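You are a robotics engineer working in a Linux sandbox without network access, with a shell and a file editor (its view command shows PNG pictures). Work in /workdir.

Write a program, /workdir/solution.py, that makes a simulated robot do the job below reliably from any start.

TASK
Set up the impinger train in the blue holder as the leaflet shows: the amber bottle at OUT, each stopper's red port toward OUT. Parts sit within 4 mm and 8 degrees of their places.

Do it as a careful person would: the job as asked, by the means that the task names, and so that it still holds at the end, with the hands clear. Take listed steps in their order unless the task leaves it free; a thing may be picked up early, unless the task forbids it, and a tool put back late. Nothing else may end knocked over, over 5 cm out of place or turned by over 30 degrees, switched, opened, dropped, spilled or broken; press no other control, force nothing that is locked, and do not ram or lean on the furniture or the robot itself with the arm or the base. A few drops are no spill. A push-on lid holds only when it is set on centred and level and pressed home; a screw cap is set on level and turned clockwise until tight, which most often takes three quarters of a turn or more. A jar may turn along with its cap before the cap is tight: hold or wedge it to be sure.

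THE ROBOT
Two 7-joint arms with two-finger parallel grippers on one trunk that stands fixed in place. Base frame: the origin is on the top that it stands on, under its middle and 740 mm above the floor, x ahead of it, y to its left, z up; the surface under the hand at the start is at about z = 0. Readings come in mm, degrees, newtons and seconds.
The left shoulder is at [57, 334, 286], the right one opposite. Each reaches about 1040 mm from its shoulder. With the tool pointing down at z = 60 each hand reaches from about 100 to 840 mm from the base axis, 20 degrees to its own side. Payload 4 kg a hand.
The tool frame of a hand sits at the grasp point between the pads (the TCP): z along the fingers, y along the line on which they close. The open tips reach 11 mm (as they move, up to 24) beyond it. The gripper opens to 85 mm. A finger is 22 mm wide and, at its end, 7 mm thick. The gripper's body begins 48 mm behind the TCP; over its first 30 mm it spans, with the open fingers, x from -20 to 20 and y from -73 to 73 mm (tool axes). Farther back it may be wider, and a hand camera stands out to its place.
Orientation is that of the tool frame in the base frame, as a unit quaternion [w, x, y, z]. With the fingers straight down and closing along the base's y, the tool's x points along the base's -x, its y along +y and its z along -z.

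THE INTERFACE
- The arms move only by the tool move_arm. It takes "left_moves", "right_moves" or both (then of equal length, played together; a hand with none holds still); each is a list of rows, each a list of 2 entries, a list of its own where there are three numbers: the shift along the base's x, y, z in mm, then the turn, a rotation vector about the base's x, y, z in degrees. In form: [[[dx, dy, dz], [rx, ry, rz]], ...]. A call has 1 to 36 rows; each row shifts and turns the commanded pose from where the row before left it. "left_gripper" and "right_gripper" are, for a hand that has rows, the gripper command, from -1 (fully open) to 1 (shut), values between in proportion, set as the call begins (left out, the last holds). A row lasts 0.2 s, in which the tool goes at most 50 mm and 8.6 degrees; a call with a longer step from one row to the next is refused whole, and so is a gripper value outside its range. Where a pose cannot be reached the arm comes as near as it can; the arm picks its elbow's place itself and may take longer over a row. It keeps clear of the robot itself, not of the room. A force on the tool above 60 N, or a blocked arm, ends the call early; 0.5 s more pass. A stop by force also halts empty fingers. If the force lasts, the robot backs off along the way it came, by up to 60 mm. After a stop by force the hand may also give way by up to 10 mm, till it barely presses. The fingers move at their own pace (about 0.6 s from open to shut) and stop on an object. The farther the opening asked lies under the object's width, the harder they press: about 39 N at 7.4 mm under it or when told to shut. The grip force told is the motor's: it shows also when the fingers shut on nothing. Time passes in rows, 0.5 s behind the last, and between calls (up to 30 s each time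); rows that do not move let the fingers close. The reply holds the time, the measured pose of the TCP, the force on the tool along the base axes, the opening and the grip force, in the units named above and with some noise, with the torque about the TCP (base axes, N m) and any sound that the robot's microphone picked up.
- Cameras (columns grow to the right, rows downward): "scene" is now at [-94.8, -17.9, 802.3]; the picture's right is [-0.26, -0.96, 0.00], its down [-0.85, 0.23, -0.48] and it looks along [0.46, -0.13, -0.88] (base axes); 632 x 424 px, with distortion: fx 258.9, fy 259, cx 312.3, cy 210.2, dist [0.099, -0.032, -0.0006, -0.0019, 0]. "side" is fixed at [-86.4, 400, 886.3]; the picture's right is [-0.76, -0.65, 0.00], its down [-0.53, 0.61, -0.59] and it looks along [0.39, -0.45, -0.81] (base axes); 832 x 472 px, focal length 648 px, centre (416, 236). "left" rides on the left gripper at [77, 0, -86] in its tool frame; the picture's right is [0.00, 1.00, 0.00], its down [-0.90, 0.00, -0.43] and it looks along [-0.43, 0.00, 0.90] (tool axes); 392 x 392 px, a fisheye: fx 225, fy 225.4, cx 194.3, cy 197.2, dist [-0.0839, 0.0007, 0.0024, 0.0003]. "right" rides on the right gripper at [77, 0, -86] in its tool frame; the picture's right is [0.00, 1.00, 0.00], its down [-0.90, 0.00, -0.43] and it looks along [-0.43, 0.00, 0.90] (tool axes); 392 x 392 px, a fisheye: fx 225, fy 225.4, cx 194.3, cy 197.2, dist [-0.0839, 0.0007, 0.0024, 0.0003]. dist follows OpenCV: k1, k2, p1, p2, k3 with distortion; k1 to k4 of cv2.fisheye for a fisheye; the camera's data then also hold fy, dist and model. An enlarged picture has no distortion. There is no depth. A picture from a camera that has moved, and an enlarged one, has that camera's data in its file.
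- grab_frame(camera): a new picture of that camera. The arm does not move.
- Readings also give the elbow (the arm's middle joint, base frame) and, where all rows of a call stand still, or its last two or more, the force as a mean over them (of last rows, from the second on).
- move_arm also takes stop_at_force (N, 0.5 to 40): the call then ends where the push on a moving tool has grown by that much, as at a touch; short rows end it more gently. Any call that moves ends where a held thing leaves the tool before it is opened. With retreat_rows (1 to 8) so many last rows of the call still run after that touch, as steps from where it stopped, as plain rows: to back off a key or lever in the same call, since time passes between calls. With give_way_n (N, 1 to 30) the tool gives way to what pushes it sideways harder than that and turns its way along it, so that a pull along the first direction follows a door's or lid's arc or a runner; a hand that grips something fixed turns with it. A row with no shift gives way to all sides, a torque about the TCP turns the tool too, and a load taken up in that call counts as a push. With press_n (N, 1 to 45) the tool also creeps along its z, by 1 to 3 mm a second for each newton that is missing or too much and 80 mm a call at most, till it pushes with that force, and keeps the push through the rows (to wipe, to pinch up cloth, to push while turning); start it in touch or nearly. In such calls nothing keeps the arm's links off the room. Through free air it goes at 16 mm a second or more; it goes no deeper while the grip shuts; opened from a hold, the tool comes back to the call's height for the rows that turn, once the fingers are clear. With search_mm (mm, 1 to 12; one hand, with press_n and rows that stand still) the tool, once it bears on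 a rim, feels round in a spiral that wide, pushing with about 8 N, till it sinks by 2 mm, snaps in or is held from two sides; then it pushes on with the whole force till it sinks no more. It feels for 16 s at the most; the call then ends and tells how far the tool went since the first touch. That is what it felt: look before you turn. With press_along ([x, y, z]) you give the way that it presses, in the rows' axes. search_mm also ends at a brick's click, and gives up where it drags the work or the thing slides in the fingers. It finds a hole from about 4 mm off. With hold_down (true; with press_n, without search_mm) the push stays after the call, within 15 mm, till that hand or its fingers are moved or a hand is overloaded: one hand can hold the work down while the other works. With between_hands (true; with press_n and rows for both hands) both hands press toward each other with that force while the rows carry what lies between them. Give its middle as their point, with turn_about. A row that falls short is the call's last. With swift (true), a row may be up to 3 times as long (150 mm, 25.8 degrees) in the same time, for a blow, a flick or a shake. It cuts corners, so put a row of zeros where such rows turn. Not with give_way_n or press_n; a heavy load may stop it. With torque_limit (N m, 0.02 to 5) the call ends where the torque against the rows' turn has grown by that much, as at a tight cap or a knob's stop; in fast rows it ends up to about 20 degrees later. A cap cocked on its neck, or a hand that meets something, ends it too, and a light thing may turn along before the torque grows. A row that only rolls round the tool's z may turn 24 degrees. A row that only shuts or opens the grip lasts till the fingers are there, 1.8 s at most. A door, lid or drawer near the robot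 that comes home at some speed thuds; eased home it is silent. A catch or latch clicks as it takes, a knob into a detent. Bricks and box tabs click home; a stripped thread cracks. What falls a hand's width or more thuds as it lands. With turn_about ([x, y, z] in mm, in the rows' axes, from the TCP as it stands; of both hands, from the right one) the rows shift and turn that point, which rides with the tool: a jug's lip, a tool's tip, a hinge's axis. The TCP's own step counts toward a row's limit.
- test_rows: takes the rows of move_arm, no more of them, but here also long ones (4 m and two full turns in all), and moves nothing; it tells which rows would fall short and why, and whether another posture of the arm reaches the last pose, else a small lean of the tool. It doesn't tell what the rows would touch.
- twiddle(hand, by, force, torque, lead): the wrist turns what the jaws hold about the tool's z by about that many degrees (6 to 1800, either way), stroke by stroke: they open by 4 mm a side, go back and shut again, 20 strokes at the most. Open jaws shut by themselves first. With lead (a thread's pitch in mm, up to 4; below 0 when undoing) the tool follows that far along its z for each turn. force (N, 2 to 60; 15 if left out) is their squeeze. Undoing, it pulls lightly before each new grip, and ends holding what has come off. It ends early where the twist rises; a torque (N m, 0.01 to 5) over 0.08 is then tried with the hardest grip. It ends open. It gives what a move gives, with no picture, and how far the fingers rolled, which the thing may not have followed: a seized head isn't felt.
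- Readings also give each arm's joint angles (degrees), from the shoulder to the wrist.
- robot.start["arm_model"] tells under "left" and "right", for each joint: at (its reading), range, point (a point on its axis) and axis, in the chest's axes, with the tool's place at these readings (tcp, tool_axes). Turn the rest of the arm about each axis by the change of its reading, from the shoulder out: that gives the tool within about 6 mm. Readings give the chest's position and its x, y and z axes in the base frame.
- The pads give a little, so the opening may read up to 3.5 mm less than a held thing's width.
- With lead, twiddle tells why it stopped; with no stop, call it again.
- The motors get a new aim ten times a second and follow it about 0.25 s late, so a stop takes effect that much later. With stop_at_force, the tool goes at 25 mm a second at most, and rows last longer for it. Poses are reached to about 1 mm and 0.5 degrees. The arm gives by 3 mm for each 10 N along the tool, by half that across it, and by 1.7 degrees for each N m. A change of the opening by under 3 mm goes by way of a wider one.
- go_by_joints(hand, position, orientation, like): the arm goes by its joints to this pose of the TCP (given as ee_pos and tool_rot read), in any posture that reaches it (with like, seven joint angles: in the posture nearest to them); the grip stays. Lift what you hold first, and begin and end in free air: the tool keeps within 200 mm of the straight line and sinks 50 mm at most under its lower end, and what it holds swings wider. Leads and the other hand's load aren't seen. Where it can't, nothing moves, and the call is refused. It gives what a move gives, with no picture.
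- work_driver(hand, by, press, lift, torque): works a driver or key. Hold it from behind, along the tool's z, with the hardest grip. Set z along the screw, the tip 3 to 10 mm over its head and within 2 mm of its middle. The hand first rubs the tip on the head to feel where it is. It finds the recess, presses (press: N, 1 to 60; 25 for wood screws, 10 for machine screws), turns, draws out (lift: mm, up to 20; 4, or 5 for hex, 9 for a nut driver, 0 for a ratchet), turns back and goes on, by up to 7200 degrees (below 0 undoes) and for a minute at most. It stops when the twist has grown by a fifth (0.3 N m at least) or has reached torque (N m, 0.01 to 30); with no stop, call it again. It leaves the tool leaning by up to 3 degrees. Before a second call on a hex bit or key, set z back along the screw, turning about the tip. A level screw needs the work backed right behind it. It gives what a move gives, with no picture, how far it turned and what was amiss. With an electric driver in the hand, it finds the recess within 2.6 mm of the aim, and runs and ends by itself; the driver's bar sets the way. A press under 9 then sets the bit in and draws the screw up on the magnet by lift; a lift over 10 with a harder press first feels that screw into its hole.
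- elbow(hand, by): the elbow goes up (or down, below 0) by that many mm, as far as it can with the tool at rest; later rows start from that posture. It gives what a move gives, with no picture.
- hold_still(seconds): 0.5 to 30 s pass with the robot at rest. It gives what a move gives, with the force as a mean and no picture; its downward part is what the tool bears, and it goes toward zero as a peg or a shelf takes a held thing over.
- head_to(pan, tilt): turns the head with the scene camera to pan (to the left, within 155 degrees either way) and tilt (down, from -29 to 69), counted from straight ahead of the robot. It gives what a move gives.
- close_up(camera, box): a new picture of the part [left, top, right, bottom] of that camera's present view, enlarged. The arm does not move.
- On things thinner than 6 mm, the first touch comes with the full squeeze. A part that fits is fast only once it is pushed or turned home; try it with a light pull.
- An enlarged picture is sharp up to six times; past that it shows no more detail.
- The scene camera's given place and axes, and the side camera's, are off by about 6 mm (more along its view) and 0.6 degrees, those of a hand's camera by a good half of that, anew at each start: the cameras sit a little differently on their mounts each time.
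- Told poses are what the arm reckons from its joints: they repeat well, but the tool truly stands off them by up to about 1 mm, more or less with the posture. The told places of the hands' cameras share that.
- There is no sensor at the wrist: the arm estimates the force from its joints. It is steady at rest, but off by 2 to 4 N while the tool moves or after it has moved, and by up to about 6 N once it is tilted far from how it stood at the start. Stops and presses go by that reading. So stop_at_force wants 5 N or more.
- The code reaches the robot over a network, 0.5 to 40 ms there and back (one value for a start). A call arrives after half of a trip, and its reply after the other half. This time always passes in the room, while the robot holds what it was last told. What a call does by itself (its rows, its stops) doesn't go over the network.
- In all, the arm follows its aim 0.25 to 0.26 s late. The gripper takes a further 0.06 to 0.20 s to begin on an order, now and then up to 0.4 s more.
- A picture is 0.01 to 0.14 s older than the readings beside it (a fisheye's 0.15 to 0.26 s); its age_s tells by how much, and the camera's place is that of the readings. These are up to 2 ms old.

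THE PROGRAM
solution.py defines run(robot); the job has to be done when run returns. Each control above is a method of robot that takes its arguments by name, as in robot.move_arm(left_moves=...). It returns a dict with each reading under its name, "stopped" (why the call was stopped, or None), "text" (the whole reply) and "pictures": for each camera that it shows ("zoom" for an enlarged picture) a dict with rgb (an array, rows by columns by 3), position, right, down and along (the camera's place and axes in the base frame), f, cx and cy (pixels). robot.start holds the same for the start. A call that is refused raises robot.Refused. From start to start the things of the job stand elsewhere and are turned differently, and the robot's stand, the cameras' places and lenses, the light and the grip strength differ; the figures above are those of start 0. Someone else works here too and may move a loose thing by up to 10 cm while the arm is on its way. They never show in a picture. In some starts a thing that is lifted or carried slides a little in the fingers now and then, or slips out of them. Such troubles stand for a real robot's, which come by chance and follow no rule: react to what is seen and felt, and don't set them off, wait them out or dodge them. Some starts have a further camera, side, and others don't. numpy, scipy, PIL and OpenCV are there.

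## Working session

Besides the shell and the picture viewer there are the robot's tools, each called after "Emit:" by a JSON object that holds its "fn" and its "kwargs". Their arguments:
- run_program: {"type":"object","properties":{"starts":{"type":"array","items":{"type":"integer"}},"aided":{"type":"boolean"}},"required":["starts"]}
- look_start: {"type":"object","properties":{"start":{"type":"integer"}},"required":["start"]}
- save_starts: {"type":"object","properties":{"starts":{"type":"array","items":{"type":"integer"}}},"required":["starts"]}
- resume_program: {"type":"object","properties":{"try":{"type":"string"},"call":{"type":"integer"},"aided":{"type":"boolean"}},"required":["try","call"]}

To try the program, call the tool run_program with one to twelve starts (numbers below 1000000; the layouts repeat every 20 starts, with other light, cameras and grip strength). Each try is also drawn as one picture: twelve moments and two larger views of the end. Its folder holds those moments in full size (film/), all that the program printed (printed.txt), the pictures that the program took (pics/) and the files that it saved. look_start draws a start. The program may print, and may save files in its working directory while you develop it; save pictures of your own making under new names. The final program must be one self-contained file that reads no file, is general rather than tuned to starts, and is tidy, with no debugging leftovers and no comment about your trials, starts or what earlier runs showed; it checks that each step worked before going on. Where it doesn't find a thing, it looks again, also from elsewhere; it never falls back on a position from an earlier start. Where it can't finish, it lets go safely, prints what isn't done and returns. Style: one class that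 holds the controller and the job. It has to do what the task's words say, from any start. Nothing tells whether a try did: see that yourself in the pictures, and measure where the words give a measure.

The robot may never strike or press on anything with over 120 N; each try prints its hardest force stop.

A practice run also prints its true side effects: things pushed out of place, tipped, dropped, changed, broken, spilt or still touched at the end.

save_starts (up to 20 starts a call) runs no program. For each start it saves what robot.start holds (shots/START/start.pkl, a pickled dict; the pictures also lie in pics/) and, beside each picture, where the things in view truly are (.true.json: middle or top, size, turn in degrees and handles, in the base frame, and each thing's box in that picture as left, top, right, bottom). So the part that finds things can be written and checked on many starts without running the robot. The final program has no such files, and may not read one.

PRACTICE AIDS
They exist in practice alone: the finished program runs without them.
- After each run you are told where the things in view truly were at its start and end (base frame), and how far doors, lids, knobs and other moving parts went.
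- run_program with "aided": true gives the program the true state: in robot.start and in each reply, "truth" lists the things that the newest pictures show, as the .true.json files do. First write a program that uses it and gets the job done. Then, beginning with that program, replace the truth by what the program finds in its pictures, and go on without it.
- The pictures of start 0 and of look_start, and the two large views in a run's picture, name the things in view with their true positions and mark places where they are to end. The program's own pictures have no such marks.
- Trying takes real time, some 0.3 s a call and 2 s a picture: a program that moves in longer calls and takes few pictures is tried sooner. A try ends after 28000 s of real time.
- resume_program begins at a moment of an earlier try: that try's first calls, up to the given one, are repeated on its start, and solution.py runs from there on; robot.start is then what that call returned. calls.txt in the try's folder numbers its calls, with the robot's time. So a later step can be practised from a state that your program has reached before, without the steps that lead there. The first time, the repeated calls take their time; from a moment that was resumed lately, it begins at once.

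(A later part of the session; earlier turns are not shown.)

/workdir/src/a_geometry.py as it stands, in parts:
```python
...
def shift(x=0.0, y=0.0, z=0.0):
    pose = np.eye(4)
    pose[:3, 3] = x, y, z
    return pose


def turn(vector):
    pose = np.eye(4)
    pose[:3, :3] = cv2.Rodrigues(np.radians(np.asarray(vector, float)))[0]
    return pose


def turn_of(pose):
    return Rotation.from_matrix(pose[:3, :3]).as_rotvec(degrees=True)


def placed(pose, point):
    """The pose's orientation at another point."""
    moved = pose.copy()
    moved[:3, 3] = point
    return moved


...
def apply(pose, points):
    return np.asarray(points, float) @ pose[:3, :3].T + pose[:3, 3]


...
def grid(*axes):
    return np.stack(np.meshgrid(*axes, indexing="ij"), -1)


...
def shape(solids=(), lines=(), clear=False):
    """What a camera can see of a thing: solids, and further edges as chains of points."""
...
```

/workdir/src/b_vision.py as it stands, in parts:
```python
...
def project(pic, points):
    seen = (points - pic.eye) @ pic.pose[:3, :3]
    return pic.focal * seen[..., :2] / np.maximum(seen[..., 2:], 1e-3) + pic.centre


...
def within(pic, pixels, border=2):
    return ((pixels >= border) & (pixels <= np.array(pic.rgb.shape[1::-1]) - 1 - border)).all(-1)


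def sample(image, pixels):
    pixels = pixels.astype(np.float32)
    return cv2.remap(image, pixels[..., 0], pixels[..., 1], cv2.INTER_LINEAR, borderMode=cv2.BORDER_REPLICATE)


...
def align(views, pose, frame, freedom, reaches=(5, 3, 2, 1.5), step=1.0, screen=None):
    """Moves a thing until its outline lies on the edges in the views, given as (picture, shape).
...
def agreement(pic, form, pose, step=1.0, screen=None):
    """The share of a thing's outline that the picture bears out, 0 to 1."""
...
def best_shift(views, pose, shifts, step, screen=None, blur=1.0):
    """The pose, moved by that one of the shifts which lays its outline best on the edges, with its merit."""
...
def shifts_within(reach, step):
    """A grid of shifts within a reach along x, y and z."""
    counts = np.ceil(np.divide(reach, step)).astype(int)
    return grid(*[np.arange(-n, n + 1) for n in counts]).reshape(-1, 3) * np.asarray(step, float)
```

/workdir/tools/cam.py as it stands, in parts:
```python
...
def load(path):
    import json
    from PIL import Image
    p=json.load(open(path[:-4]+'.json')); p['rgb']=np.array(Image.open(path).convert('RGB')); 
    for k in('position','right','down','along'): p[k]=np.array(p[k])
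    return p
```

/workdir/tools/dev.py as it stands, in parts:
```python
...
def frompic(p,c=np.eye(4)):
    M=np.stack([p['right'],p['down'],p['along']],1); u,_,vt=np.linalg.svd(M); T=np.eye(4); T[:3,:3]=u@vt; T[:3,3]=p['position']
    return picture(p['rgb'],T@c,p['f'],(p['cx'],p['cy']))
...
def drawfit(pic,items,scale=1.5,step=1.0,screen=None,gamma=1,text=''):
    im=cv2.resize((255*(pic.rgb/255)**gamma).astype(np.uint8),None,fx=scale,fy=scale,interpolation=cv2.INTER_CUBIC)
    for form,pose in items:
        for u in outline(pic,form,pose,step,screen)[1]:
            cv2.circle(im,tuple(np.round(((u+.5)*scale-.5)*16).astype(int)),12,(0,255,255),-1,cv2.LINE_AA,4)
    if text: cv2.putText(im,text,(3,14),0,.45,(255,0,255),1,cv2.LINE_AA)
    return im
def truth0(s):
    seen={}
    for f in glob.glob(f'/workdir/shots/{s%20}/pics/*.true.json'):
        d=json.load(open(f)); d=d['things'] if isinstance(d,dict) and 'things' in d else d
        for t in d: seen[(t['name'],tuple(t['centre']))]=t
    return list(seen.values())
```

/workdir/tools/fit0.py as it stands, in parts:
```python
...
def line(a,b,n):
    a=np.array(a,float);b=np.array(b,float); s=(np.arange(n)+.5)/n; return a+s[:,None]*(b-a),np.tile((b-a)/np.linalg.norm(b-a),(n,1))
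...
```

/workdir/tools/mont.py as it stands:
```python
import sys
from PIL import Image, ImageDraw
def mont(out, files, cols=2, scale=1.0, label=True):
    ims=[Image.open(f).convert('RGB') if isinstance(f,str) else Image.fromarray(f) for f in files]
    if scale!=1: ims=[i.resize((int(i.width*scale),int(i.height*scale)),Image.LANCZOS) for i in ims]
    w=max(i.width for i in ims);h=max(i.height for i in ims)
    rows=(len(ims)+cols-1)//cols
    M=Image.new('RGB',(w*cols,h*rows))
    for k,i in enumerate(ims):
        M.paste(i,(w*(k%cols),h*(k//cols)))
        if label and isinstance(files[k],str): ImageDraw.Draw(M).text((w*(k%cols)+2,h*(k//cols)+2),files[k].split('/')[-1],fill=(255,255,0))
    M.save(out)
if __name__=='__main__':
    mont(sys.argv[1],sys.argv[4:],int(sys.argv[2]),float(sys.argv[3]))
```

```bash
cd /workdir; cat src/e_job.py; cat tools/dev.py; cat solution.py
```

```text
# ---------------------------------------------------------------- the job

STILL = [[0, 0, 0], [0, 0, 0]]


class ImpingerJob:
    """Drives the robot through the leaflet's steps. A step that goes wrong raises RuntimeError and is tried again."""

    def __init__(self, robot):
        self.robot = robot
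        self.now = robot.start
        self.lenses = {}
        self.mounts = {hand: CAMERA for hand in HANDS}
        self.slots = train()
        self.holder = None
        self.boxes = []
        self.bare = np.zeros(GROUND.shape[:2], np.float32)
        self.loose = []
        self.surveys = 0
        self.hand = None
        self.held = None

    # ------------------------------------------------------------ the controller

    def call(self, control, **arguments):
        reply = getattr(self.robot, control)(**arguments)
        if "left_ee_pos" in reply:
            self.now = reply
        return reply

    def reading(self, name):
        return self.now[f"{self.hand}_{name}"]

    def tool(self):
        pose = shift(*self.reading("ee_pos"))
        pose[:3, :3] = Rotation.from_quat(np.roll(self.reading("tool_rot"), -1)).as_matrix()
        return pose

    def play(self, rows, width=None, **options):
        """Runs rows on the working hand; returns why they were stopped, if they were."""
        if width is not None:
            options[f"{self.hand}_gripper"] = float(np.clip(1 - 2 * width / 85, -1, 1))
        stopped = None
        while rows and not stopped:
            stopped = self.call("move_arm", **{f"{self.hand}_moves": rows[:36]}, **options)["stopped"]
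            rows = rows[36:]
        if self.held and self.reading("width") < self.held.width - 4:
            raise RuntimeError(f"the {self.held.kind.name} left the fingers")
        return stopped

    def straight(self, pose, pace=20, **options):
        return self.play(rows_along([self.tool(), pose], pace) + [STILL], **options)

    def off_by(self, pose):
        """How far the tool is from a pose, a degree counting as 2 mm."""
        tool = self.tool()
        return max(length((pose - tool)[:3, 3]), 2 * length(turn_of(pose @ inverse(tool))))

    def settle(self, pose, tolerance=0.35):
        for _ in range(4):
            if self.off_by(pose) > tolerance and self.straight(pose, 8):
                raise RuntimeError("the hand touched something")

    def by_joints(self, pose):
        side = HANDS[self.hand]
        like = posture(self.hand, pose)[0] * [-side, 1, 1, 1, side, 1, -side]
        self.call("go_by_joints", hand=self.hand, position=pose[:3, 3].tolist(), like=like.tolist(),
                  orientation=np.roll(Rotation.from_matrix(pose[:3, :3]).as_quat(), 1).tolist())

    def aloft(self, pose):
        """A pose high above the table from which the arm gets to this one."""
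        way = bearing(pose[:3, 3] - shoulder(self.hand))
        roll = np.clip(posture(self.hand, pose)[0][6], -150, 150)
        return shift(*shoulder(self.hand)[:2]) @ turn(way * Z) @ shift(420, 0, 400) @ turn(roll * Z) @ OUTWARD

    def travel(self, pose, width=None):
        """Goes up, round and down to a pose, clear of all that is known."""
        for again in (False, True):
            if again or abs(self.reading("joint angles")[2]) > 75:
                self.straight(shift(z=max(0, 340 - self.tool()[2, 3])) @ self.tool(), 40)
                self.by_joints(self.aloft(pose))
            start = self.tool()
            arc = self.lifted(swing(self.hand, start, pose, -HANDS[self.hand] * self.reading("joint angles")[6]))
            rows = rows_along([start, arc[0]], 35) if arc[0][2, 3] > start[2, 3] + 1 else []
            rows += rows_along(arc, 42)
            rows += rows_along([arc[-1], pose], 24) if arc[-1][2, 3] > pose[2, 3] + 1 else []
            stopped = self.play(rows + [STILL], width)
            if stopped:
                raise RuntimeError(f"the arm was stopped: {stopped}")
            if self.off_by(pose) < 6:
                return
        raise RuntimeError("the arm fell short")

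    def lifted(self, arc):
        """The arc, raised until the hand and what it holds pass over everything."""
        balls = tool_balls(round(self.reading("width")))
        if self.held:
            balls = np.vstack([balls, part_balls(self.held.kind, self.held.pose)])
        near = length((arc[0] - arc[-1])[:2, 3]) < 110 and length(turn_of(arc[0] @ inverse(arc[-1]))) < 35
        gaps = self.obstacles(fixed=False)
        wanted = min(20, gaps(arc[[0, -1]], balls).min() - 1) if near else 20
        hanging = -(arc[:, 2, :3] @ balls[:, :3].T - balls[:, 3]).min()
        ends = arc[[0, -1], 2, 3]
        for height in np.arange(ends.min() if near else 135 + hanging, 480, 15):
            arc[:, 2, 3] = np.linspace(*np.maximum(ends, height), len(arc))
            if gaps(arc, balls).min() >= wanted:
                break
        return arc

    def parking(self):
        side = HANDS[self.hand]
        return shift(300, 620 * side, 420) @ turn(-40 * side * Z) @ OUTWARD

    def use(self, hand):
        """Makes this the working hand; the other one waits out of the way."""
        if self.hand not in (None, hand):
            self.travel(self.parking())
        self.hand = hand

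    # ------------------------------------------------------------ cameras

    def look(self, point, radius, camera=None):
        """An enlarged picture of what lies within a radius of a point."""
        camera = camera or self.hand
        lens = self.lenses[camera]
        pose = self.tool() @ self.mounts[camera] if camera in HANDS else camera_pose(lens)
        rim = apply(inverse(pose), point) + radius * np.array([X, Y, -X, -Y])
        angles = np.arctan2(length(rim[:, :2]), rim[:, 2])
        spans = angles * (1 + lens["dist"][0] * angles ** 2) if camera in HANDS else np.tan(np.minimum(angles, 1.3))
        pixels = lens["f"] * spans[:, None] * unit(rim[:, :2]) + [lens["cx"], lens["cy"]]
        size = np.array(lens["rgb"].shape[1::-1])
        half = np.clip(np.ptp(pixels, axis=0).max() / 2, 20, size.min() / 2)
        middle = np.clip(pixels.mean(0), half, size - half)
        shot = self.call("close_up", camera=camera, box=[*(middle - half).tolist(), *(middle + half).tolist()])
        shot = next(iter(shot["pictures"].values()))
        pose = camera_pose(shot) @ (inverse(CAMERA) @ self.mounts[camera] if camera in HANDS else np.eye(4))
        return picture(shot["rgb"], pose, shot["f"], (shot["cx"], shot["cy"]))

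    def frame(self, camera):
        self.lenses[camera] = self.call("grab_frame", camera=camera)["pictures"][camera]

    def calibrate(self):
        """Finds how the hand's camera sits on its mount from the finger pads that it sees."""
        self.frame(self.hand)
        for twist in (0, 60, -60):
            if twist:
                self.travel(self.parking() @ turn(twist * Z))
            views = []
            for width, points, radius in ((85, [(0, -45, -8), (0, 45, -8)], 28), (40, [(0, 0, 5)], 42)):
                self.play([STILL] * 4, width)
                for point in points:
                    pic = self.look(apply(self.tool(), point), radius)
                    views.append((picture(pic.rgb, CAMERA, pic.focal, pic.centre), pad_edges(self.reading("width"))))
            shifts = shifts_within((7, 7, 14), (0.5, 0.5, 1.5)) @ CAMERA[:3, :3].T
            pose = best_shift(views, np.eye(4), shifts, 2.0, blur=2.5)[1]
            pose = align(views, pose, CAMERA, (3, 3, 4, 0.3, 0.3, 0.3), (6, 4, 3, 2, 2), 1.0)
            if min(agreement(pic, form, pose) for pic, form in views) > 0.4:
                self.mounts[self.hand] = inverse(pose) @ CAMERA
                return
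        raise RuntimeError(f"the {self.hand} camera does not show its fingers")

    def screen(self, *shown):
        """Tells which points the hand or a part, other than those shown, hides from an eye."""
        tool, width = self.tool(), self.reading("width")
        others = [(slot.kind, slot.part.pose) for slot in self.slots if slot.part and all(slot.part is not s for s in shown)]
        if self.held and all(self.held is not s for s in shown):
            others.append((self.held.kind, tool @ self.held.pose))

        def hides(points, eye):
            covered = behind_fingers(tool, width, points, eye)
            for what, pose in others:
                if len(points) and length((points - pose[:3, 3])[:, :2]).min() < 110:
                    covered |= hidden(what.form.solids, apply(inverse(pose), points), apply(inverse(pose), eye))
            return covered
        return hides

    def viewpoint(self, hand, point, tips, like=None):
        """The cheapest pose, with its cost, from which the hand sees a point from above, its tips at this height."""
        outward = bearing(point - shoulder(hand))
        like = outward if like is None else bearing(like[:3, 0])
        poses, costs = [], []
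        for way, back, rise, lean in grid(range(-180, 180, 20), (50, 90, 15, 140), (0, 45, 100), (0, 18)).reshape(-1, 4):
            pose = turn(lean * apply(turn(outward * Z), Y)) @ turn((like + way) * Z) @ OUTWARD
            poses.append(placed(pose, (point - back * pose[:3, 0]) * [1, 1, 0] + (tips + 22 + rise) * Z))
            costs.append(abs(way) / 5 + abs(back - 50) / 4 + rise / 3 + lean)
        poses = np.array(poses)
        slack = posture(hand, poses)[1]
        costs = np.array(costs) + np.where(slack > 0, 2 * np.maximum(0, 10 - slack), np.inf)
        gaps, screens = self.obstacles(), self.solids(True)
        balls = tool_balls(round(self.now[f"{hand}_width"]))
        if self.held:
            balls = np.vstack([balls, part_balls(self.held.kind, self.held.pose)])
        best = np.inf, None
        for i in np.argsort(costs):
            if costs[i] >= best[0]:
                break
            eye = apply(poses[i], CAMERA[:3, 3])
            if angle_between(point - eye, poses[i, :3, :3] @ CAMERA[:3, 2]) < 42 and gaps(poses[i:i + 1], balls)[0] > 8:
                around = point + 12 * np.array([X, Y, -X, -Y])
                cost = costs[i] + 15 * hidden([s for s in screens if length((s.start - point)[:2]) > 35], around, eye).sum()
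                best = min(best, (cost, poses[i]), key=lambda option: option[0])
        return best

    def look_down(self, point, radius, tips, like=None, hands=None, width=None):
        """Takes the hand that is best placed over a point, and a picture from there."""
        options = []
        for hand in hands or HANDS:
            cost, pose = self.viewpoint(hand, point, tips, like)
            options.append((cost + length((point - shoulder(hand))[:2]) / 10 + 8 * (hand != self.hand), hand, pose))
        _, hand, pose = min(options, key=lambda option: option[0])
        if pose is None:
            return None
        self.use(hand)
        self.travel(pose, width)
        return self.look(point, radius)

    # ------------------------------------------------------------ what stands where

    def solids(self, fixed, skip=()):
        """The parts, and with fixed the robot's own columns, as solids in the base frame."""
        parts = [part for part in self.loose + [slot.part for slot in self.slots] if part and all(part is not s for s in skip)]
        return ROBOT * fixed + [s for part in parts for s in placed_solids(part.kind, part.pose.tobytes())]

    def obstacles(self, skip=(), fixed=True):
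        """A function that gives, for each tool pose, how far its balls stay from everything."""
        solids = self.solids(fixed, skip)
        starts, axes = np.array([[s.start, s.axes[2]] for s in solids]).reshape(-1, 2, 3).transpose(1, 0, 2)
        halves, radii = np.array([[s.long / 2, max(s.radii)] for s in solids]).reshape(-1, 2).T
        middles = starts + halves[:, None] * axes

        def outside(beyond):
            return length(np.maximum(beyond, 0)) + np.minimum(beyond.max(-1), 0)

        def gaps(poses, balls):
            points = np.einsum("pij,bj->pbi", poses[:, :3, :3], balls[:, :3]) + poses[:, None, :3, 3]
            gap = points[..., 2] + 8
            for pose, half in self.boxes:
                gap = np.minimum(gap, outside(abs(apply(inverse(pose), points)) - half))
            flat = points.reshape(-1, 3)
            close = ((middles > flat.min(0) - 60 - (halves + radii)[:, None])
                     & (middles < flat.max(0) + 60 + (halves + radii)[:, None])).all(1)
            if close.any():
                along = flat @ axes[close].T - (middles * axes)[close].sum(1)
                apart = (flat ** 2).sum(1)[:, None] - 2 * flat @ middles[close].T + (middles[close] ** 2).sum(1)
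                side, end = np.sqrt(np.maximum(apart - along ** 2, 0)) - radii[close], abs(along) - halves[close]
                away = np.hypot(np.maximum(side, 0), np.maximum(end, 0)) + np.minimum(np.maximum(side, end), 0)
                gap = np.minimum(gap, away.min(1).reshape(gap.shape))
            return (gap - balls[:, 3]).min(1)
        return gaps
import sys,glob,pickle,json,time
sys.path.insert(0,'/workdir/tools')
import numpy as np
np.set_printoptions(suppress=True,linewidth=200,precision=2)
from mont import mont
exec(''.join(open(f).read() for f in sorted(glob.glob('/workdir/src/*.py'))))
def frompic(p,c=np.eye(4)):
    M=np.stack([p['right'],p['down'],p['along']],1); u,_,vt=np.linalg.svd(M); T=np.eye(4); T[:3,:3]=u@vt; T[:3,3]=p['position']
    return picture(p['rgb'],T@c,p['f'],(p['cx'],p['cy']))
def loadpic(path,c=np.eye(4)):
    from PIL import Image
    p=json.load(open(path[:-4]+'.json')); p['rgb']=np.array(Image.open(path).convert('RGB')); return frompic(p,c)
def drawfit(pic,items,scale=1.5,step=1.0,screen=None,gamma=1,text=''):
    im=cv2.resize((255*(pic.rgb/255)**gamma).astype(np.uint8),None,fx=scale,fy=scale,interpolation=cv2.INTER_CUBIC)
    for form,pose in items:
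        for u in outline(pic,form,pose,step,screen)[1]:
            cv2.circle(im,tuple(np.round(((u+.5)*scale-.5)*16).astype(int)),12,(0,255,255),-1,cv2.LINE_AA,4)
    if text: cv2.putText(im,text,(3,14),0,.45,(255,0,255),1,cv2.LINE_AA)
    return im
def truth0(s):
    seen={}
    for f in glob.glob(f'/workdir/shots/{s%20}/pics/*.true.json'):
        d=json.load(open(f)); d=d['things'] if isinstance(d,dict) and 'things' in d else d
        for t in d: seen[(t['name'],tuple(t['centre']))]=t
    return list(seen.values())
import numpy as np, time, pickle
from scipy.spatial.transform import Rotation as Rot
def project(p, X):
    X=np.asarray(X,float); sh=X.shape[:-1]; X=X.reshape(-1,3)-np.asarray(p['position'])
    c=np.stack([X@np.asarray(p['right']),X@np.asarray(p['down']),X@np.asarray(p['along'])],1)
    f=p['f']; fy=p.get('fy',f)
    if p.get('model')=='fisheye':
        r=np.hypot(c[:,0],c[:,1])+1e-9; th=np.arctan2(r,c[:,2]); k=p['dist']
        td=th*(1+k[0]*th**2+k[1]*th**4+k[2]*th**6+k[3]*th**8)
        x=c[:,0]/r*td;y=c[:,1]/r*td
    else:
        x=c[:,0]/c[:,2];y=c[:,1]/c[:,2]
        if 'dist' in p:
            k1,k2,p1,p2,k3=p['dist']; r2=x*x+y*y; g=1+k1*r2+k2*r2**2+k3*r2**3
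            x,y=x*g+2*p1*x*y+p2*(r2+2*x*x), y*g+p1*(r2+2*y*y)+2*p2*x*y
    return np.stack([f*x+p['cx'],fy*y+p['cy']],1).reshape(sh+(2,))
def down(yaw, tilt=0, side=0):
    return (Rot.from_euler('z',yaw,degrees=True)*Rot.from_euler('y',180+tilt,degrees=True)*Rot.from_euler('x',side,degrees=True)).as_matrix()
class E:
    def __init__(s,robot):
        s.r=robot; s.last=robot.start; s.log=[]
        s.lens=dict(robot.start['pictures']) if 'left' in robot.start.get('pictures',{}) else {h:robot.grab_frame(camera=h)['pictures'][h] for h in('left','right')}
    def pose(s,h):
        q=s.last[h+'_tool_rot']; return np.array(s.last[h+'_ee_pos']),Rot.from_quat([q[1],q[2],q[3],q[0]]).as_matrix()
    def call(s,name,**k):
        t=time.time(); r=getattr(s.r,name)(**k); 
        if 'left_ee_pos' in r: s.last=r
        s.log.append((name,k,{a:b for a,b in r.items() if a!='pictures'},time.time()-t))
        return r
    def go(s,h,p=None,R=None,step=40,ang=8,grip=None,settle=1,**k):
        p0,R0=s.pose(h)
        p=p0 if p is None else np.array(p,float); R=R0 if R is None else R
        rv=Rot.from_matrix(R@R0.T).as_rotvec(degrees=True)
        n=max(1,int(np.ceil(max(np.linalg.norm(p-p0)/step,np.linalg.norm(rv)/ang))))
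        rows=[[list((p-p0)/n),list(rv/n)]]*n+[[[0,0,0],[0,0,0]]]*settle
        if grip is not None: k[h+'_gripper']=grip
        for i in range(0,len(rows),36):
            r=s.call('move_arm',**{h+'_moves':rows[i:i+36]},**k)
            if r['stopped']: print('STOP',r['stopped']); break
        p1,R1=s.pose(h)
        print(h,'t',r['t'],'err',np.round(p1-p,1),np.round(Rot.from_matrix(R1@R.T).as_rotvec(degrees=True),1),'q',r[h+'_joint angles'],'F',r[h+'_ft_force'],'w',r[h+'_width'],r[h+'_grip_force'])
        return r
    def cam(s,h):
        p,R=s.pose(h); c=dict(s.lens[h])
        c['position']=p+R@[77,0,-86]; c['right']=R[:,1]; c['down']=R@[-0.9026,0,-0.4305]; c['along']=R@[-0.4305,0,0.9026]
        return c
    def zoom(s,h,X,rad):
        c=s.cam(h) if h in('left','right') else s.lens[h]
        uv=project(c,X); half=rad/np.linalg.norm(X-c['position'])*c['f']
        H,W=c['rgb'].shape[:2]
        box=[max(0,uv[0]-half),max(0,uv[1]-half),min(W,uv[0]+half),min(H,uv[1]+half)]
        r=s.call('close_up',camera=h,box=[float(b) for b in box]); return r
    def save(s):
        pickle.dump(s.log,open('log.pkl','wb'))
        import collections
        d=collections.defaultdict(list)
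        for n,k,r,t in s.log: d[n].append(t)
        print({n:(len(v),round(np.mean(v),2)) for n,v in d.items()})
def g(w): return 1-2*w/85
BASE={'left':np.array([60,330.]),'right':np.array([60,-330.])}
def wrap(a): return (a+180)%360-180
def travel(e,h,p1,yaw1):
    p0,R0=e.pose(h); p1=np.array(p1,float)
    yaw0=np.degrees(np.arctan2(-R0[1,0],-R0[0,0]))
    def cyl(p): d=p[:2]-BASE[h]; return np.array([np.hypot(*d),np.degrees(np.arctan2(d[1],d[0])),p[2]])
    a,b=cyl(p0),cyl(p1); r0=wrap(yaw0-a[1]-180); r1=wrap(yaw1-b[1]-180)
    q7=e.last[h+'_joint angles'][6]*(1 if h=='right' else -1)
    if abs(r0-q7)>180: r0+=360*np.sign(q7-r0)
    dy=r1-r0+b[1]-a[1]
    n=int(max(abs(dy)/20,np.hypot(np.linalg.norm((b-a)[[0,2]]),np.radians(b[1]-a[1])*max(a[0],b[0]))/45))+1
    n=max(n,int(abs(dy)/8.4)+1)
    P=[np.r_[BASE[h]+c[0]*np.array([np.cos(np.radians(c[1])),np.sin(np.radians(c[1]))]),c[2]] for c in np.linspace(a,b,n+1)]
    rows=[[list(P[i+1]-P[i]),[0,0,dy/n]] for i in range(n)]+[[[0,0,0],[0,0,0]]]
    for i in range(0,len(rows),36):
        r=e.call('move_arm',**{h+'_moves':rows[i:i+36]})
    print(h,'t',r['t'],r['stopped'],'err',np.round(e.pose(h)[0]-p1,1),'rho',round(r0),round(r1),'q',r[h+'_joint angles'],r[h+'_elbow'])
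def run(robot):
    e=E(robot); tags=[]
    def zoom(tag,*a):
        r=e.zoom(*a); p=list(r['pictures'].values())[0]; tags.append((tag,a[0],p,{k:v for k,v in e.last.items() if k not in('pictures','text')}))
    T=[t['centre'] for t in robot.start['truth'] if t['name']=='dip tube']
    H=np.r_[np.mean(T,0)[:2]-[30,370],42]
    for h,s in(('left',1),('right',-1)):
        e.go(h,e.pose(h)[0]*[1,1,0]+[0,0,400])
    for h,s in sorted((('left',1),('right',-1)),key=lambda a:-e.pose(a[0])[0][1]*a[1]):
        p,R=e.pose(h); tgt=np.array([300,s*620,420]); az=np.degrees(np.arctan2(s*290,240))
        try:
            r=e.call('go_by_joints',hand=h,position=list(tgt),orientation=list(np.roll(Rot.from_matrix(down(az+180-s*90)).as_quat(),1)),like=[-s*az,10,0,80,0,90,90])
            print(r['text'][:200],r[h+'_joint angles'])
        except robot.Refused as x: print('refused',x)
    for h in BASE:
        p,R=e.pose(h)
        for s in(-1,1): zoom('pad85',h,p+R@[0,s*45,-8],28)
        for w in(40,0):
            e.go(h,grip=g(w),settle=4); zoom(f'pad{w}',h,p+R[:,2]*5,w/2+22)
        e.go(h,grip=-1,settle=2)
    pan=np.degrees(np.arctan2(H[1],H[0]+90))
    e.call('head_to',pan=float(pan),tilt=64)
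    e.lens['scene']=e.call('grab_frame',camera='scene')['pictures']['scene']; tags.append(('head','scene',e.lens['scene'],{}))
    for x in(170,450):
        for dy in(-330,0,330): zoom('tile','scene',np.array([x,H[1]+dy,20]),185)
    park={h:e.pose(h) for h in BASE}
    for h,s in(('left',1),('right',-1)):
        pts=[(x,H[1]+dy) for dy,x in((330*s,170),(330*s,430),(0,430),(0,170),(-330*s,170),(-330*s,430)) if (H[1]+dy)*s>-60]
        for x,y in pts:
            d=np.array([x,y])-BASE[h]; az=np.degrees(np.arctan2(d[1],d[0])); r=np.clip(np.hypot(*d)-77,200,500)
            travel(e,h,np.r_[BASE[h]+d/np.hypot(*d)*r,400],az+180)
            zoom('survey',h,np.array([x,y,20]),215)
        if np.linalg.norm(H[:2]-BASE[h])<560:
            d=H[:2]-BASE[h]; az=np.degrees(np.arctan2(d[1],d[0]))
            for yaw in(180,90*s):
                travel(e,h,np.r_[H[:2]+down(yaw)[:2,0]*-60,250],yaw); zoom('holder',h,H,135)
        travel(e,h,park[h][0],np.degrees(np.arctan2(s*290,240))+180)
    pickle.dump(tags,open('tags.pkl','wb'))
    e.save()
```

View /workdir/start0/pics/000_side.png

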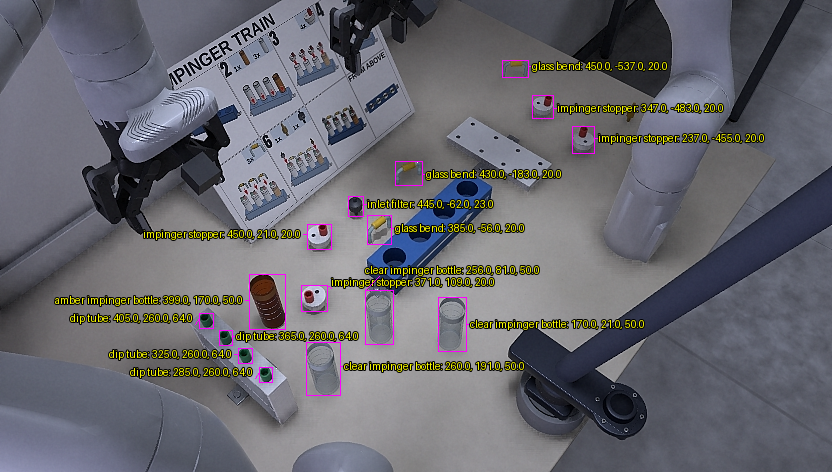

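```bash
cd /workdir; cat tools/t8.py tools/t4.py tools/t9.py tools/mont.py; ls runs/006_start0 runs/006_start0/pics | head -60; cat runs/006_start0/calls.txt | head -40
```

```text
exec(open('tools/dev.py').read())
ims=[]
for s in range(10):
    T=pickle.load(open(f'runs/006_start{s}/tags.pkl','rb')); P=[frompic(t[2]) for t in T if t[0]=='tile']
    Hs=[(holder_in(p),p) for p in P]; H,p=[h for h in Hs if h[0] is not None][0]
    face = apply(H, grid(np.arange(-60, 60.0), [-30], np.arange(10, 32, 0.5))[:, 0]); red = sample(p.rgb[..., 0], project(p, face)).astype(float)
    m,u=clutter(P); b=leaflet_box(m,H)
    print(s,[h[0] is not None for h in Hs],H[:3,3],round(bearing(H[:3,0]),1),round(np.median(red.max(1) / (np.median(red, 1) + 4)),2),b and b[1])
    im=np.zeros((*m.shape,3),np.uint8)
    for p in P:
        px=project(p,GROUND); w=within(p,px); im[w]=sample(p.rgb,px)[w]
    im[m]=im[m]//2+np.array([100,0,0],np.uint8)
    if b:
        c=apply(b[0],np.array([[-1,-1,1],[-1,1,1],[1,1,1],[1,-1,1]])*b[1]); cv2.polylines(im,[((c[:,:2]-GROUND[0,0,:2])/CELL)[:,::-1].astype(np.int32)],True,(0,255,0))
    j=int((H[1,3]+1200)/4); ims.append(np.ascontiguousarray(im[::-1,::-1][:,max(0,600-j-190):600-j+190]))
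mont('tmp/a.png',ims,4,1.25)
exec(open('tools/dev.py').read())
C,g=pickle.load(open('tmp/C2.pkl','rb')); cm=lambda s,h:placed(turn(C[(s,h)][3:]),C[(s,h)][:3])
NM={'clear bottle':'clear','amber bottle':'amber','stopper':'stopper','dip tube':'dip','glass bend':'bend','inlet filter':'filter','hose barb':'barb'}
ims=[]
for s in map(int,sys.argv[1:]):
    T=pickle.load(open(f'runs/006_start{s}/tags.pkl','rb')); tr=truth0(s)
    for t in T:
        for q in t[3].get('truth',[]):
            if not any(length(np.subtract(q['centre'],u['centre']))<5 for u in tr): tr.append(q)
    H=np.mean([t['centre'] for t in tr if t['name']=='dip tube'],0)[:2]-[30,370]
    def allowed(p,eye): return -30<p[0]<720 and -640<p[1]-H[1]<450 and not(p[0]>H[0]+190 and abs(p[1]-H[1])<230) and not(abs(p[0]-H[0])<28 and abs(p[1]-H[1])<125)
    got={i:[] for i in range(len(tr))}; fp=[]; t0=time.time(); n=0
    for t in T:
        if t[0]=='survey':
            pic=frompic(t[2],cm(s,t[1])); P=detect(pic,allowed); n+=1
            for p in P:
                c=apply(p.pose,[0,0,{'clear':50,'amber':50,'dip':58}.get(NM[p.kind.name],20)])
                m=[i for i,u in enumerate(tr) if NM[p.kind.name] in u['name'] and length(c-u['centre'])<9]
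                if m: got[m[0]].append(round(p.score*100))
                else: fp.append(f"{NM[p.kind.name]}{'' if p.pose[2,2]>.9 else '_L'}({c[0]:.0f},{c[1]:.0f}):{p.score*100:.0f}")
            ims.append(drawfit(pic,[(p.kind.form,p.pose) for p in P],1,2.5))
    print(s,round((time.time()-t0)/n,1),'s/pic',' '.join(f"{tr[i]['name'].replace('impinger ','')[:5]}{v}" for i,v in sorted(got.items(),key=lambda a:tr[a[0]]['name']))); print('    other:',' '.join(sorted(fp)))
mont('tmp/a.png',ims[:15],5)
exec(open('tools/dev.py').read())
b=loadpic('runs/002_start0/pics/004_zoom.png'); a=loadpic('runs/002_start0/pics/001_zoom.png')
ims=[]
for p,y,sl in((b,-124,55),(a,-108,55)):
    F=shift(535,y)@turn(-sl*Y)
    G=apply(F,grid(np.arange(340,-20,-.6),np.arange(250,-250,-.6),[0.])[:,:,0]); im=sample(p.rgb,project(p,G)); im=(255*(im/255)**.7).astype(np.uint8)
    for k in range(-250,251,50): cv2.line(im,(int((250-k)/.6),0),(int((250-k)/.6),700),(0,255,255),1); cv2.putText(im,str(k),(int((250-k)/.6),10),0,.4,(255,0,0))
    for k in range(0,341,50): cv2.line(im,(0,int((340-k)/.6)),(900,int((340-k)/.6)),(0,255,255),1); cv2.putText(im,str(k),(0,int((340-k)/.6)),0,.4,(255,0,0))
    ims.append(im)
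mont('tmp/a.png',ims,2)
import sys
from PIL import Image, ImageDraw
def mont(out, files, cols=2, scale=1.0, label=True):
    ims=[Image.open(f).convert('RGB') if isinstance(f,str) else Image.fromarray(f) for f in files]
    if scale!=1: ims=[i.resize((int(i.width*scale),int(i.height*scale)),Image.LANCZOS) for i in ims]
    w=max(i.width for i in ims);h=max(i.height for i in ims)
    rows=(len(ims)+cols-1)//cols
    M=Image.new('RGB',(w*cols,h*rows))
    for k,i in enumerate(ims):
        M.paste(i,(w*(k%cols),h*(k//cols)))
        if label and isinstance(files[k],str): ImageDraw.Draw(M).text((w*(k%cols)+2,h*(k//cols)+2),files[k].split('/')[-1],fill=(255,255,0))
    M.save(out)
if __name__=='__main__':
    mont(sys.argv[1],sys.argv[4:],int(sys.argv[2]),float(sys.argv[3]))
runs/006_start0:
calls.txt
film
film.png
log.pkl
pics
printed.txt
solution.py
tags.pkl

runs/006_start0/pics:
000_left.json
000_left.png
000_right.json
000_right.png
000_scene.json
000_scene.png
000_side.json
000_side.png
006_zoom.json
006_zoom.png
007_zoom.json
007_zoom.png
010_zoom.json
010_zoom.png
012_zoom.json
012_zoom.png
014_zoom.json
014_zoom.png
015_zoom.json
015_zoom.png
018_zoom.json
018_zoom.png
020_zoom.json
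020_zoom.png
023_scene.json
023_scene.png
024_zoom.json
024_zoom.png
025_zoom.json
025_zoom.png
026_zoom.json
026_zoom.png
027_zoom.json
027_zoom.png
028_zoom.json
028_zoom.png
029_zoom.json
029_zoom.png
031_zoom.json
031_zoom.png
034_zoom.json
034_zoom.png
036_zoom.json
036_zoom.png
039_zoom.json
039_zoom.png
043_zoom.json
043_zoom.png
045_zoom.json
1 1.1 s move_arm
2 2.5 s move_arm
3 7.4 s go_by_joints
4 10.9 s go_by_joints
5 10.9 s close_up
6 10.9 s close_up
7 12.8 s move_arm
8 12.8 s close_up
9 14.8 s move_arm
10 14.8 s close_up
11 16.5 s move_arm
12 16.5 s close_up
13 16.5 s close_up
14 18.4 s move_arm
15 18.5 s close_up
16 20.4 s move_arm
17 20.4 s close_up
18 22.1 s move_arm
19 23.1 s head_to
20 23.1 s grab_frame
21 23.2 s close_up
22 23.2 s close_up
23 23.2 s close_up
24 23.2 s close_up
25 23.2 s close_up
26 23.2 s close_up
27 27.0 s move_arm
28 27.0 s close_up
29 28.7 s move_arm
30 28.7 s close_up
31 31.8 s move_arm
32 31.8 s close_up
33 34.7 s move_arm
34 34.7 s close_up
35 39.6 s move_arm
36 42.5 s move_arm
37 42.5 s close_up
38 44.3 s move_arm
39 44.3 s close_up
40 46.4 s move_arm
```

```bash
cd /workdir; cat > tools/t10.py <<'EOF'
exec(open('tools/dev.py').read())
def undist(p):
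    K=np.array([[p['f'],0,p['cx']],[0,p.get('fy',p['f']),p['cy']],[0,0,1]]); K2=K.copy(); K2[1,1]=K2[0,0]
    q=dict(p); q['rgb']=cv2.undistort(p['rgb'],K,np.array(p['dist']),None,K2); return frompic(q)
def sheet(sl):
    L=[[(0,-210),(0,210),(297,210),(297,-210),(0,-210)]]+[[(u,-202),(u,202)] for u in (137,268)]+[[(8,v),(268,v)] for v in (-101,0,101)]
    return shape(lines=[apply(turn(-sl*Y),[(u,v,0) for u,v in l]) for l in L])
ims=[]
for s in range(10):
    T=pickle.load(open(f'runs/006_start{s}/tags.pkl','rb')); P=[frompic(t[2]) for t in T if t[0]=='tile']
    H=[h for h in map(holder_in,P) if h is not None][0]
    pic=undist([t[2] for t in T if t[0]=='head'][0])
    t0=time.time(); res=[]
    for sl in (50,55,60):
        form=sheet(sl); tries=[]
        for a in range(-16,17,2):
            tries.append(best_shift([(pic,form)],shift(*(H[:3,3]+[200,0,0]))@turn(a*Z),shifts_within((90,120,0),4),10,blur=1.0))
        m,p=max(tries,key=lambda t:t[0]); p=align([(pic,form)],p,p,(5,5,3,0,2,2),step=6); res.append((agreement(pic,form,p,6),m,sl,p,form))
    print(s,[(round(r[0],2),round(r[1],2),r[2]) for r in res],end=' ')
    a,m,sl,p,form=max(res,key=lambda r:r[0]); print(p[:3,3]-H[:3,3],turn_of(p),round(time.time()-t0,1))
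    ims.append(drawfit(pic,[(form,p)],1.5,8)[:330,230:720])
mont('tmp/a.png',ims,4)
EOF
python3 tools/t10.py
```

```text
0 [(0.62, np.float64(0.54), 50), (0.68, np.float64(0.59), 55), (0.67, np.float64(0.61), 60)] [216.43  -1.74  10.45] [-0.   -4.06  0.08] 2.2
1 [(0.49, np.float64(0.5), 50), (0.55, np.float64(0.55), 55), (0.54, np.float64(0.57), 60)] [ 170.71 -106.53    7.91] [ 0.09 -2.55  3.79] 1.9
2 [(0.63, np.float64(0.54), 50), (0.63, np.float64(0.59), 55), (0.65, np.float64(0.61), 60)] [172.8   39.93   3.19] [ 0.   -0.14  1.75] 1.8
3 [(0.58, np.float64(0.54), 50), (0.6, np.float64(0.6), 55), (0.61, np.float64(0.63), 60)] [219.84 -78.71   9.23] [ 0.    0.   -1.26] 2.0
4 [(0.63, np.float64(0.52), 50), (0.65, np.float64(0.58), 55), (0.66, np.float64(0.62), 60)] [215.97  -2.02  12.58] [ 0.    0.05 -0.19] 1.9
5 [(0.66, np.float64(0.62), 50), (0.69, np.float64(0.67), 55), (0.69, np.float64(0.68), 60)] [180.34  27.19   2.99] [-0.   -3.44  0.52] 1.8
6 [(0.54, np.float64(0.48), 50), (0.59, np.float64(0.54), 55), (0.57, np.float64(0.56), 60)] [189.06   8.65  12.86] [-0.05 -3.01 -2.28] 1.8
7 [(0.51, np.float64(0.44), 50), (0.54, np.float64(0.5), 55), (0.48, np.float64(0.52), 60)] [228.09  30.32   4.23] [-0.   -3.61 -0.76] 1.8
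8 [(0.67, np.float64(0.57), 50), (0.7, np.float64(0.62), 55), (0.71, np.float64(0.65), 60)] [191.74 -56.26  10.03] [-0.02  1.02  2.05] 1.8
9 [(0.67, np.float64(0.6), 50), (0.68, np.float64(0.64), 55), (0.68, np.float64(0.66), 60)] [217.65   2.75   2.81] [-0.    1.38  0.37] 1.8
```

View /workdir/tmp/a.png

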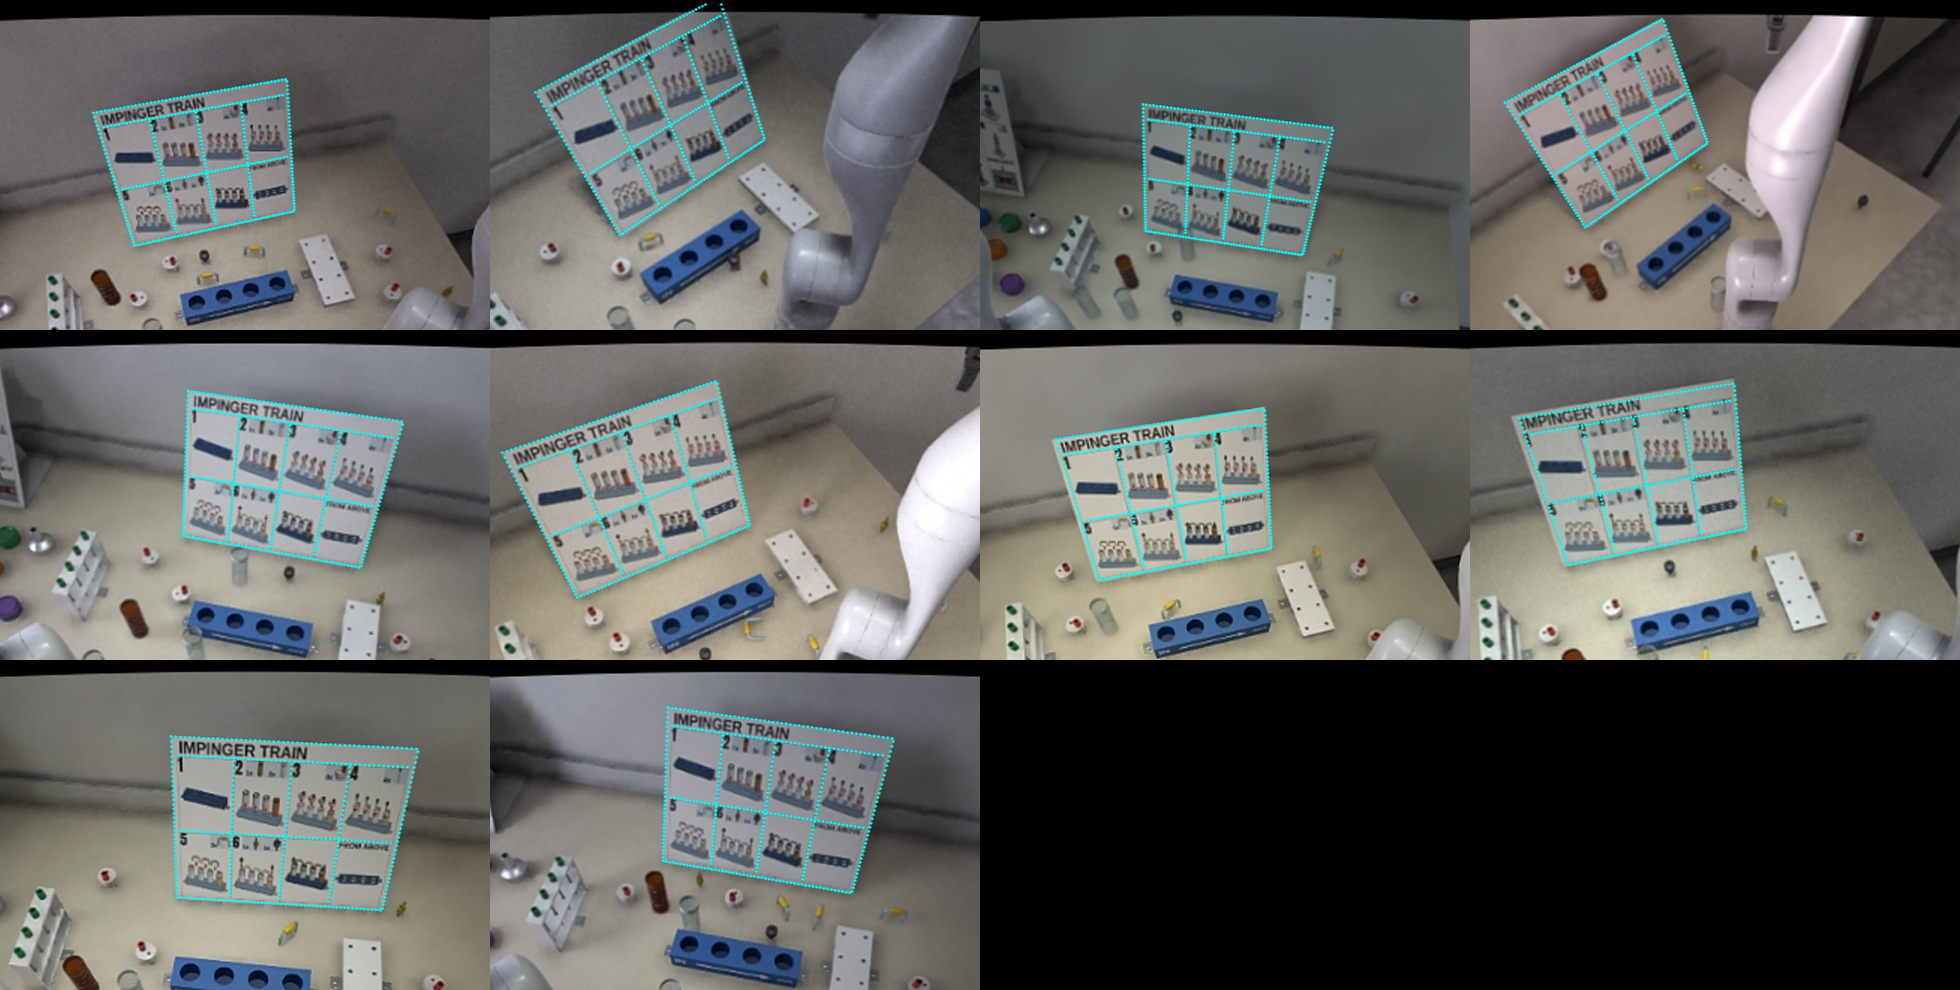

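```bash
cd /workdir; cat tools/shapefit.py; cat > tools/t11.py <<'EOF'
exec(open('tools/dev.py').read())
C,g=pickle.load(open('tmp/C2.pkl','rb')); cm=lambda s,h:placed(turn(C[(s,h)][3:]),C[(s,h)][:3])
ims=[]
for s in (0,4):
    T=pickle.load(open(f'runs/006_start{s}/tags.pkl','rb')); tr=truth0(s)
    H=np.r_[np.mean([t['centre'] for t in tr if t['name']=='dip tube'],0)[:2]-[30,370],0]
    for c,z in (([30,-230,0],20),([30,370,0],106)):
        n=0
        for t in T:
            if t[0]=='survey':
                pic=frompic(t[2],cm(s,t[1]))
                if within(pic,project(pic,H+c+z*Z),60) and n<2:
                    n+=1
                    G=H+c+grid(np.arange(125,-125,-.5),np.arange(90,-90,-.5),[float(z)])[:,:,0]; im=sample(pic.rgb,project(pic,G)).copy()
                    for k in range(-100,101,50): cv2.line(im,(int((90-k)/.5),0),(int((90-k)/.5),500),(0,255,255),1); cv2.line(im,(0,int((125-k)/.5)),(500,int((125-k)/.5)),(0,255,255),1)
                    cv2.putText(im,str((pic.eye-H-c).round()),(0,14),0,.5,(255,0,0)); ims.append(im)
mont('tmp/a.png',ims,4,1.2)
EOF
python3 tools/t11.py
```

```text
exec(open('tools/dev.py').read())
def shapefit(build,x0,sig,groups,reaches=(5,4,3,2,2,1.5),step=.6):
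    """groups: list of [pose, freedom, [pics], screen]"""
    x=np.array(x0,float)
    for reach in reaches:
        form=build(*x); n=len(x); A=np.diag(1/np.array(sig,float)**2); b=-(x-x0)/np.array(sig,float)**2
        for g in groups:
            fr=shift(*apply(g[0],[0,0,25]))
            g[0]=align([(p,form) for p in g[2]],g[0],fr,g[1],(reach,),step,g[3])
            rows=[];gaps=[];W=[]
            for p in g[2]:
                P,uv,N,w=outline(p,form,g[0],step,g[3]); gap,st=nearest_edges(p,uv,N,reach)
                J=[]
                for k in range(n):
                    y=x.copy(); y[k]+=.05; P2,uv2,N2,_=outline(p,build(*y),g[0],step,g[3])
                    d=length(P[:,None]-P2[None])+5*(1-abs(N@N2.T)); j=d.argmin(1)
                    dd=((uv2[j]-uv)*N2[j]).sum(1)*np.sign((N*N2[j]).sum(1))/.05
                    J.append(np.where(d.min(1)<.2,dd,0))
                pull=np.stack([((project(p,P+.01*a)-uv)*N).sum(1)*100 for a in np.eye(3)],1)
                rows.append(np.hstack([np.array(J).T,pull,np.radians(np.cross(P-fr[:3,3],pull))])); gaps.append(gap); W.append(w*st**2/(st**2+.15**2)/(1+(gap/(reach/2))**2)**2)
            R=np.vstack(rows);gp=np.concatenate(gaps);W=np.concatenate(W)
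            H=R.T@(W[:,None]*R); h=R.T@(W*gp); H[n:,n:]+=np.diag(1/np.maximum(g[1],1e-4)**2)
            K=H[:n,n:]@np.linalg.inv(H[n:,n:]); A+=H[:n,:n]-K@H[n:,:n]; b+=h[:n]-K@h[n:]
        x+=np.linalg.solve(A,b)
    print('x',x,'sd',np.sqrt(np.diag(np.linalg.inv(A))))
    form=build(*x)
    for g in groups: print('  ',g[0][:3,3],turn_of(g[0]),[round(agreement(p,form,g[0],1,g[3]),2) for p in g[2]])
    return form
if __name__=='__main__':
    C,g=pickle.load(open('tmp/C2.pkl','rb')); cm=lambda h:placed(turn(C[(0,h)][3:]),C[(0,h)][:3])
    L=lambda run,n,h='right':loadpic(f'runs/{run}_start0/pics/{n:03d}_zoom.png',cm(h))
    def stopper(zf,rf,zb,off,rp,rc,rb,zc,hoff,rh,ch):
        return shape(lathe([(zf,rp),(40,rp)],off)+lathe([(0,13.5),(1.5,15),(zb,15),(zb,rf),(zf-ch,rf)]),[ring((off,0,40),rc),ring((-hoff,0,zf),rh)])
    free=[2,2,1,0,0,3]
    G=[[shift(450.5,22,0)@turn(-122.3*Z),free,[L('004',n)],None] for n in(37,42)]
    f=shapefit(stopper,[25,19,12,8,7,5.2,3.6,38.5,8,3.4,.3],[1,.3,.3,.3,.3,.5,.3,1,.3,.3,.3],G)
    ims=[drawfit(p,[(f,g[0])],1.5) for g in G for p in g[2]]
    def bottle(zb,r,zl): return shape(lathe([(0,r),(100,r)]),[ring((0,0,zb),r)],clear=True)
    G=[[shift(257.3,81,0),[2,2,1,0,0,0],[L('004',n)],None] for n in(67,72)]
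    f=shapefit(bottle,[86,18,3],[3,.3,1],G); ims+=[drawfit(p,[(f,g[0])],1.5) for g in G[:1] for p in g[2]]
    mont('tmp/a.png',ims,3)
```

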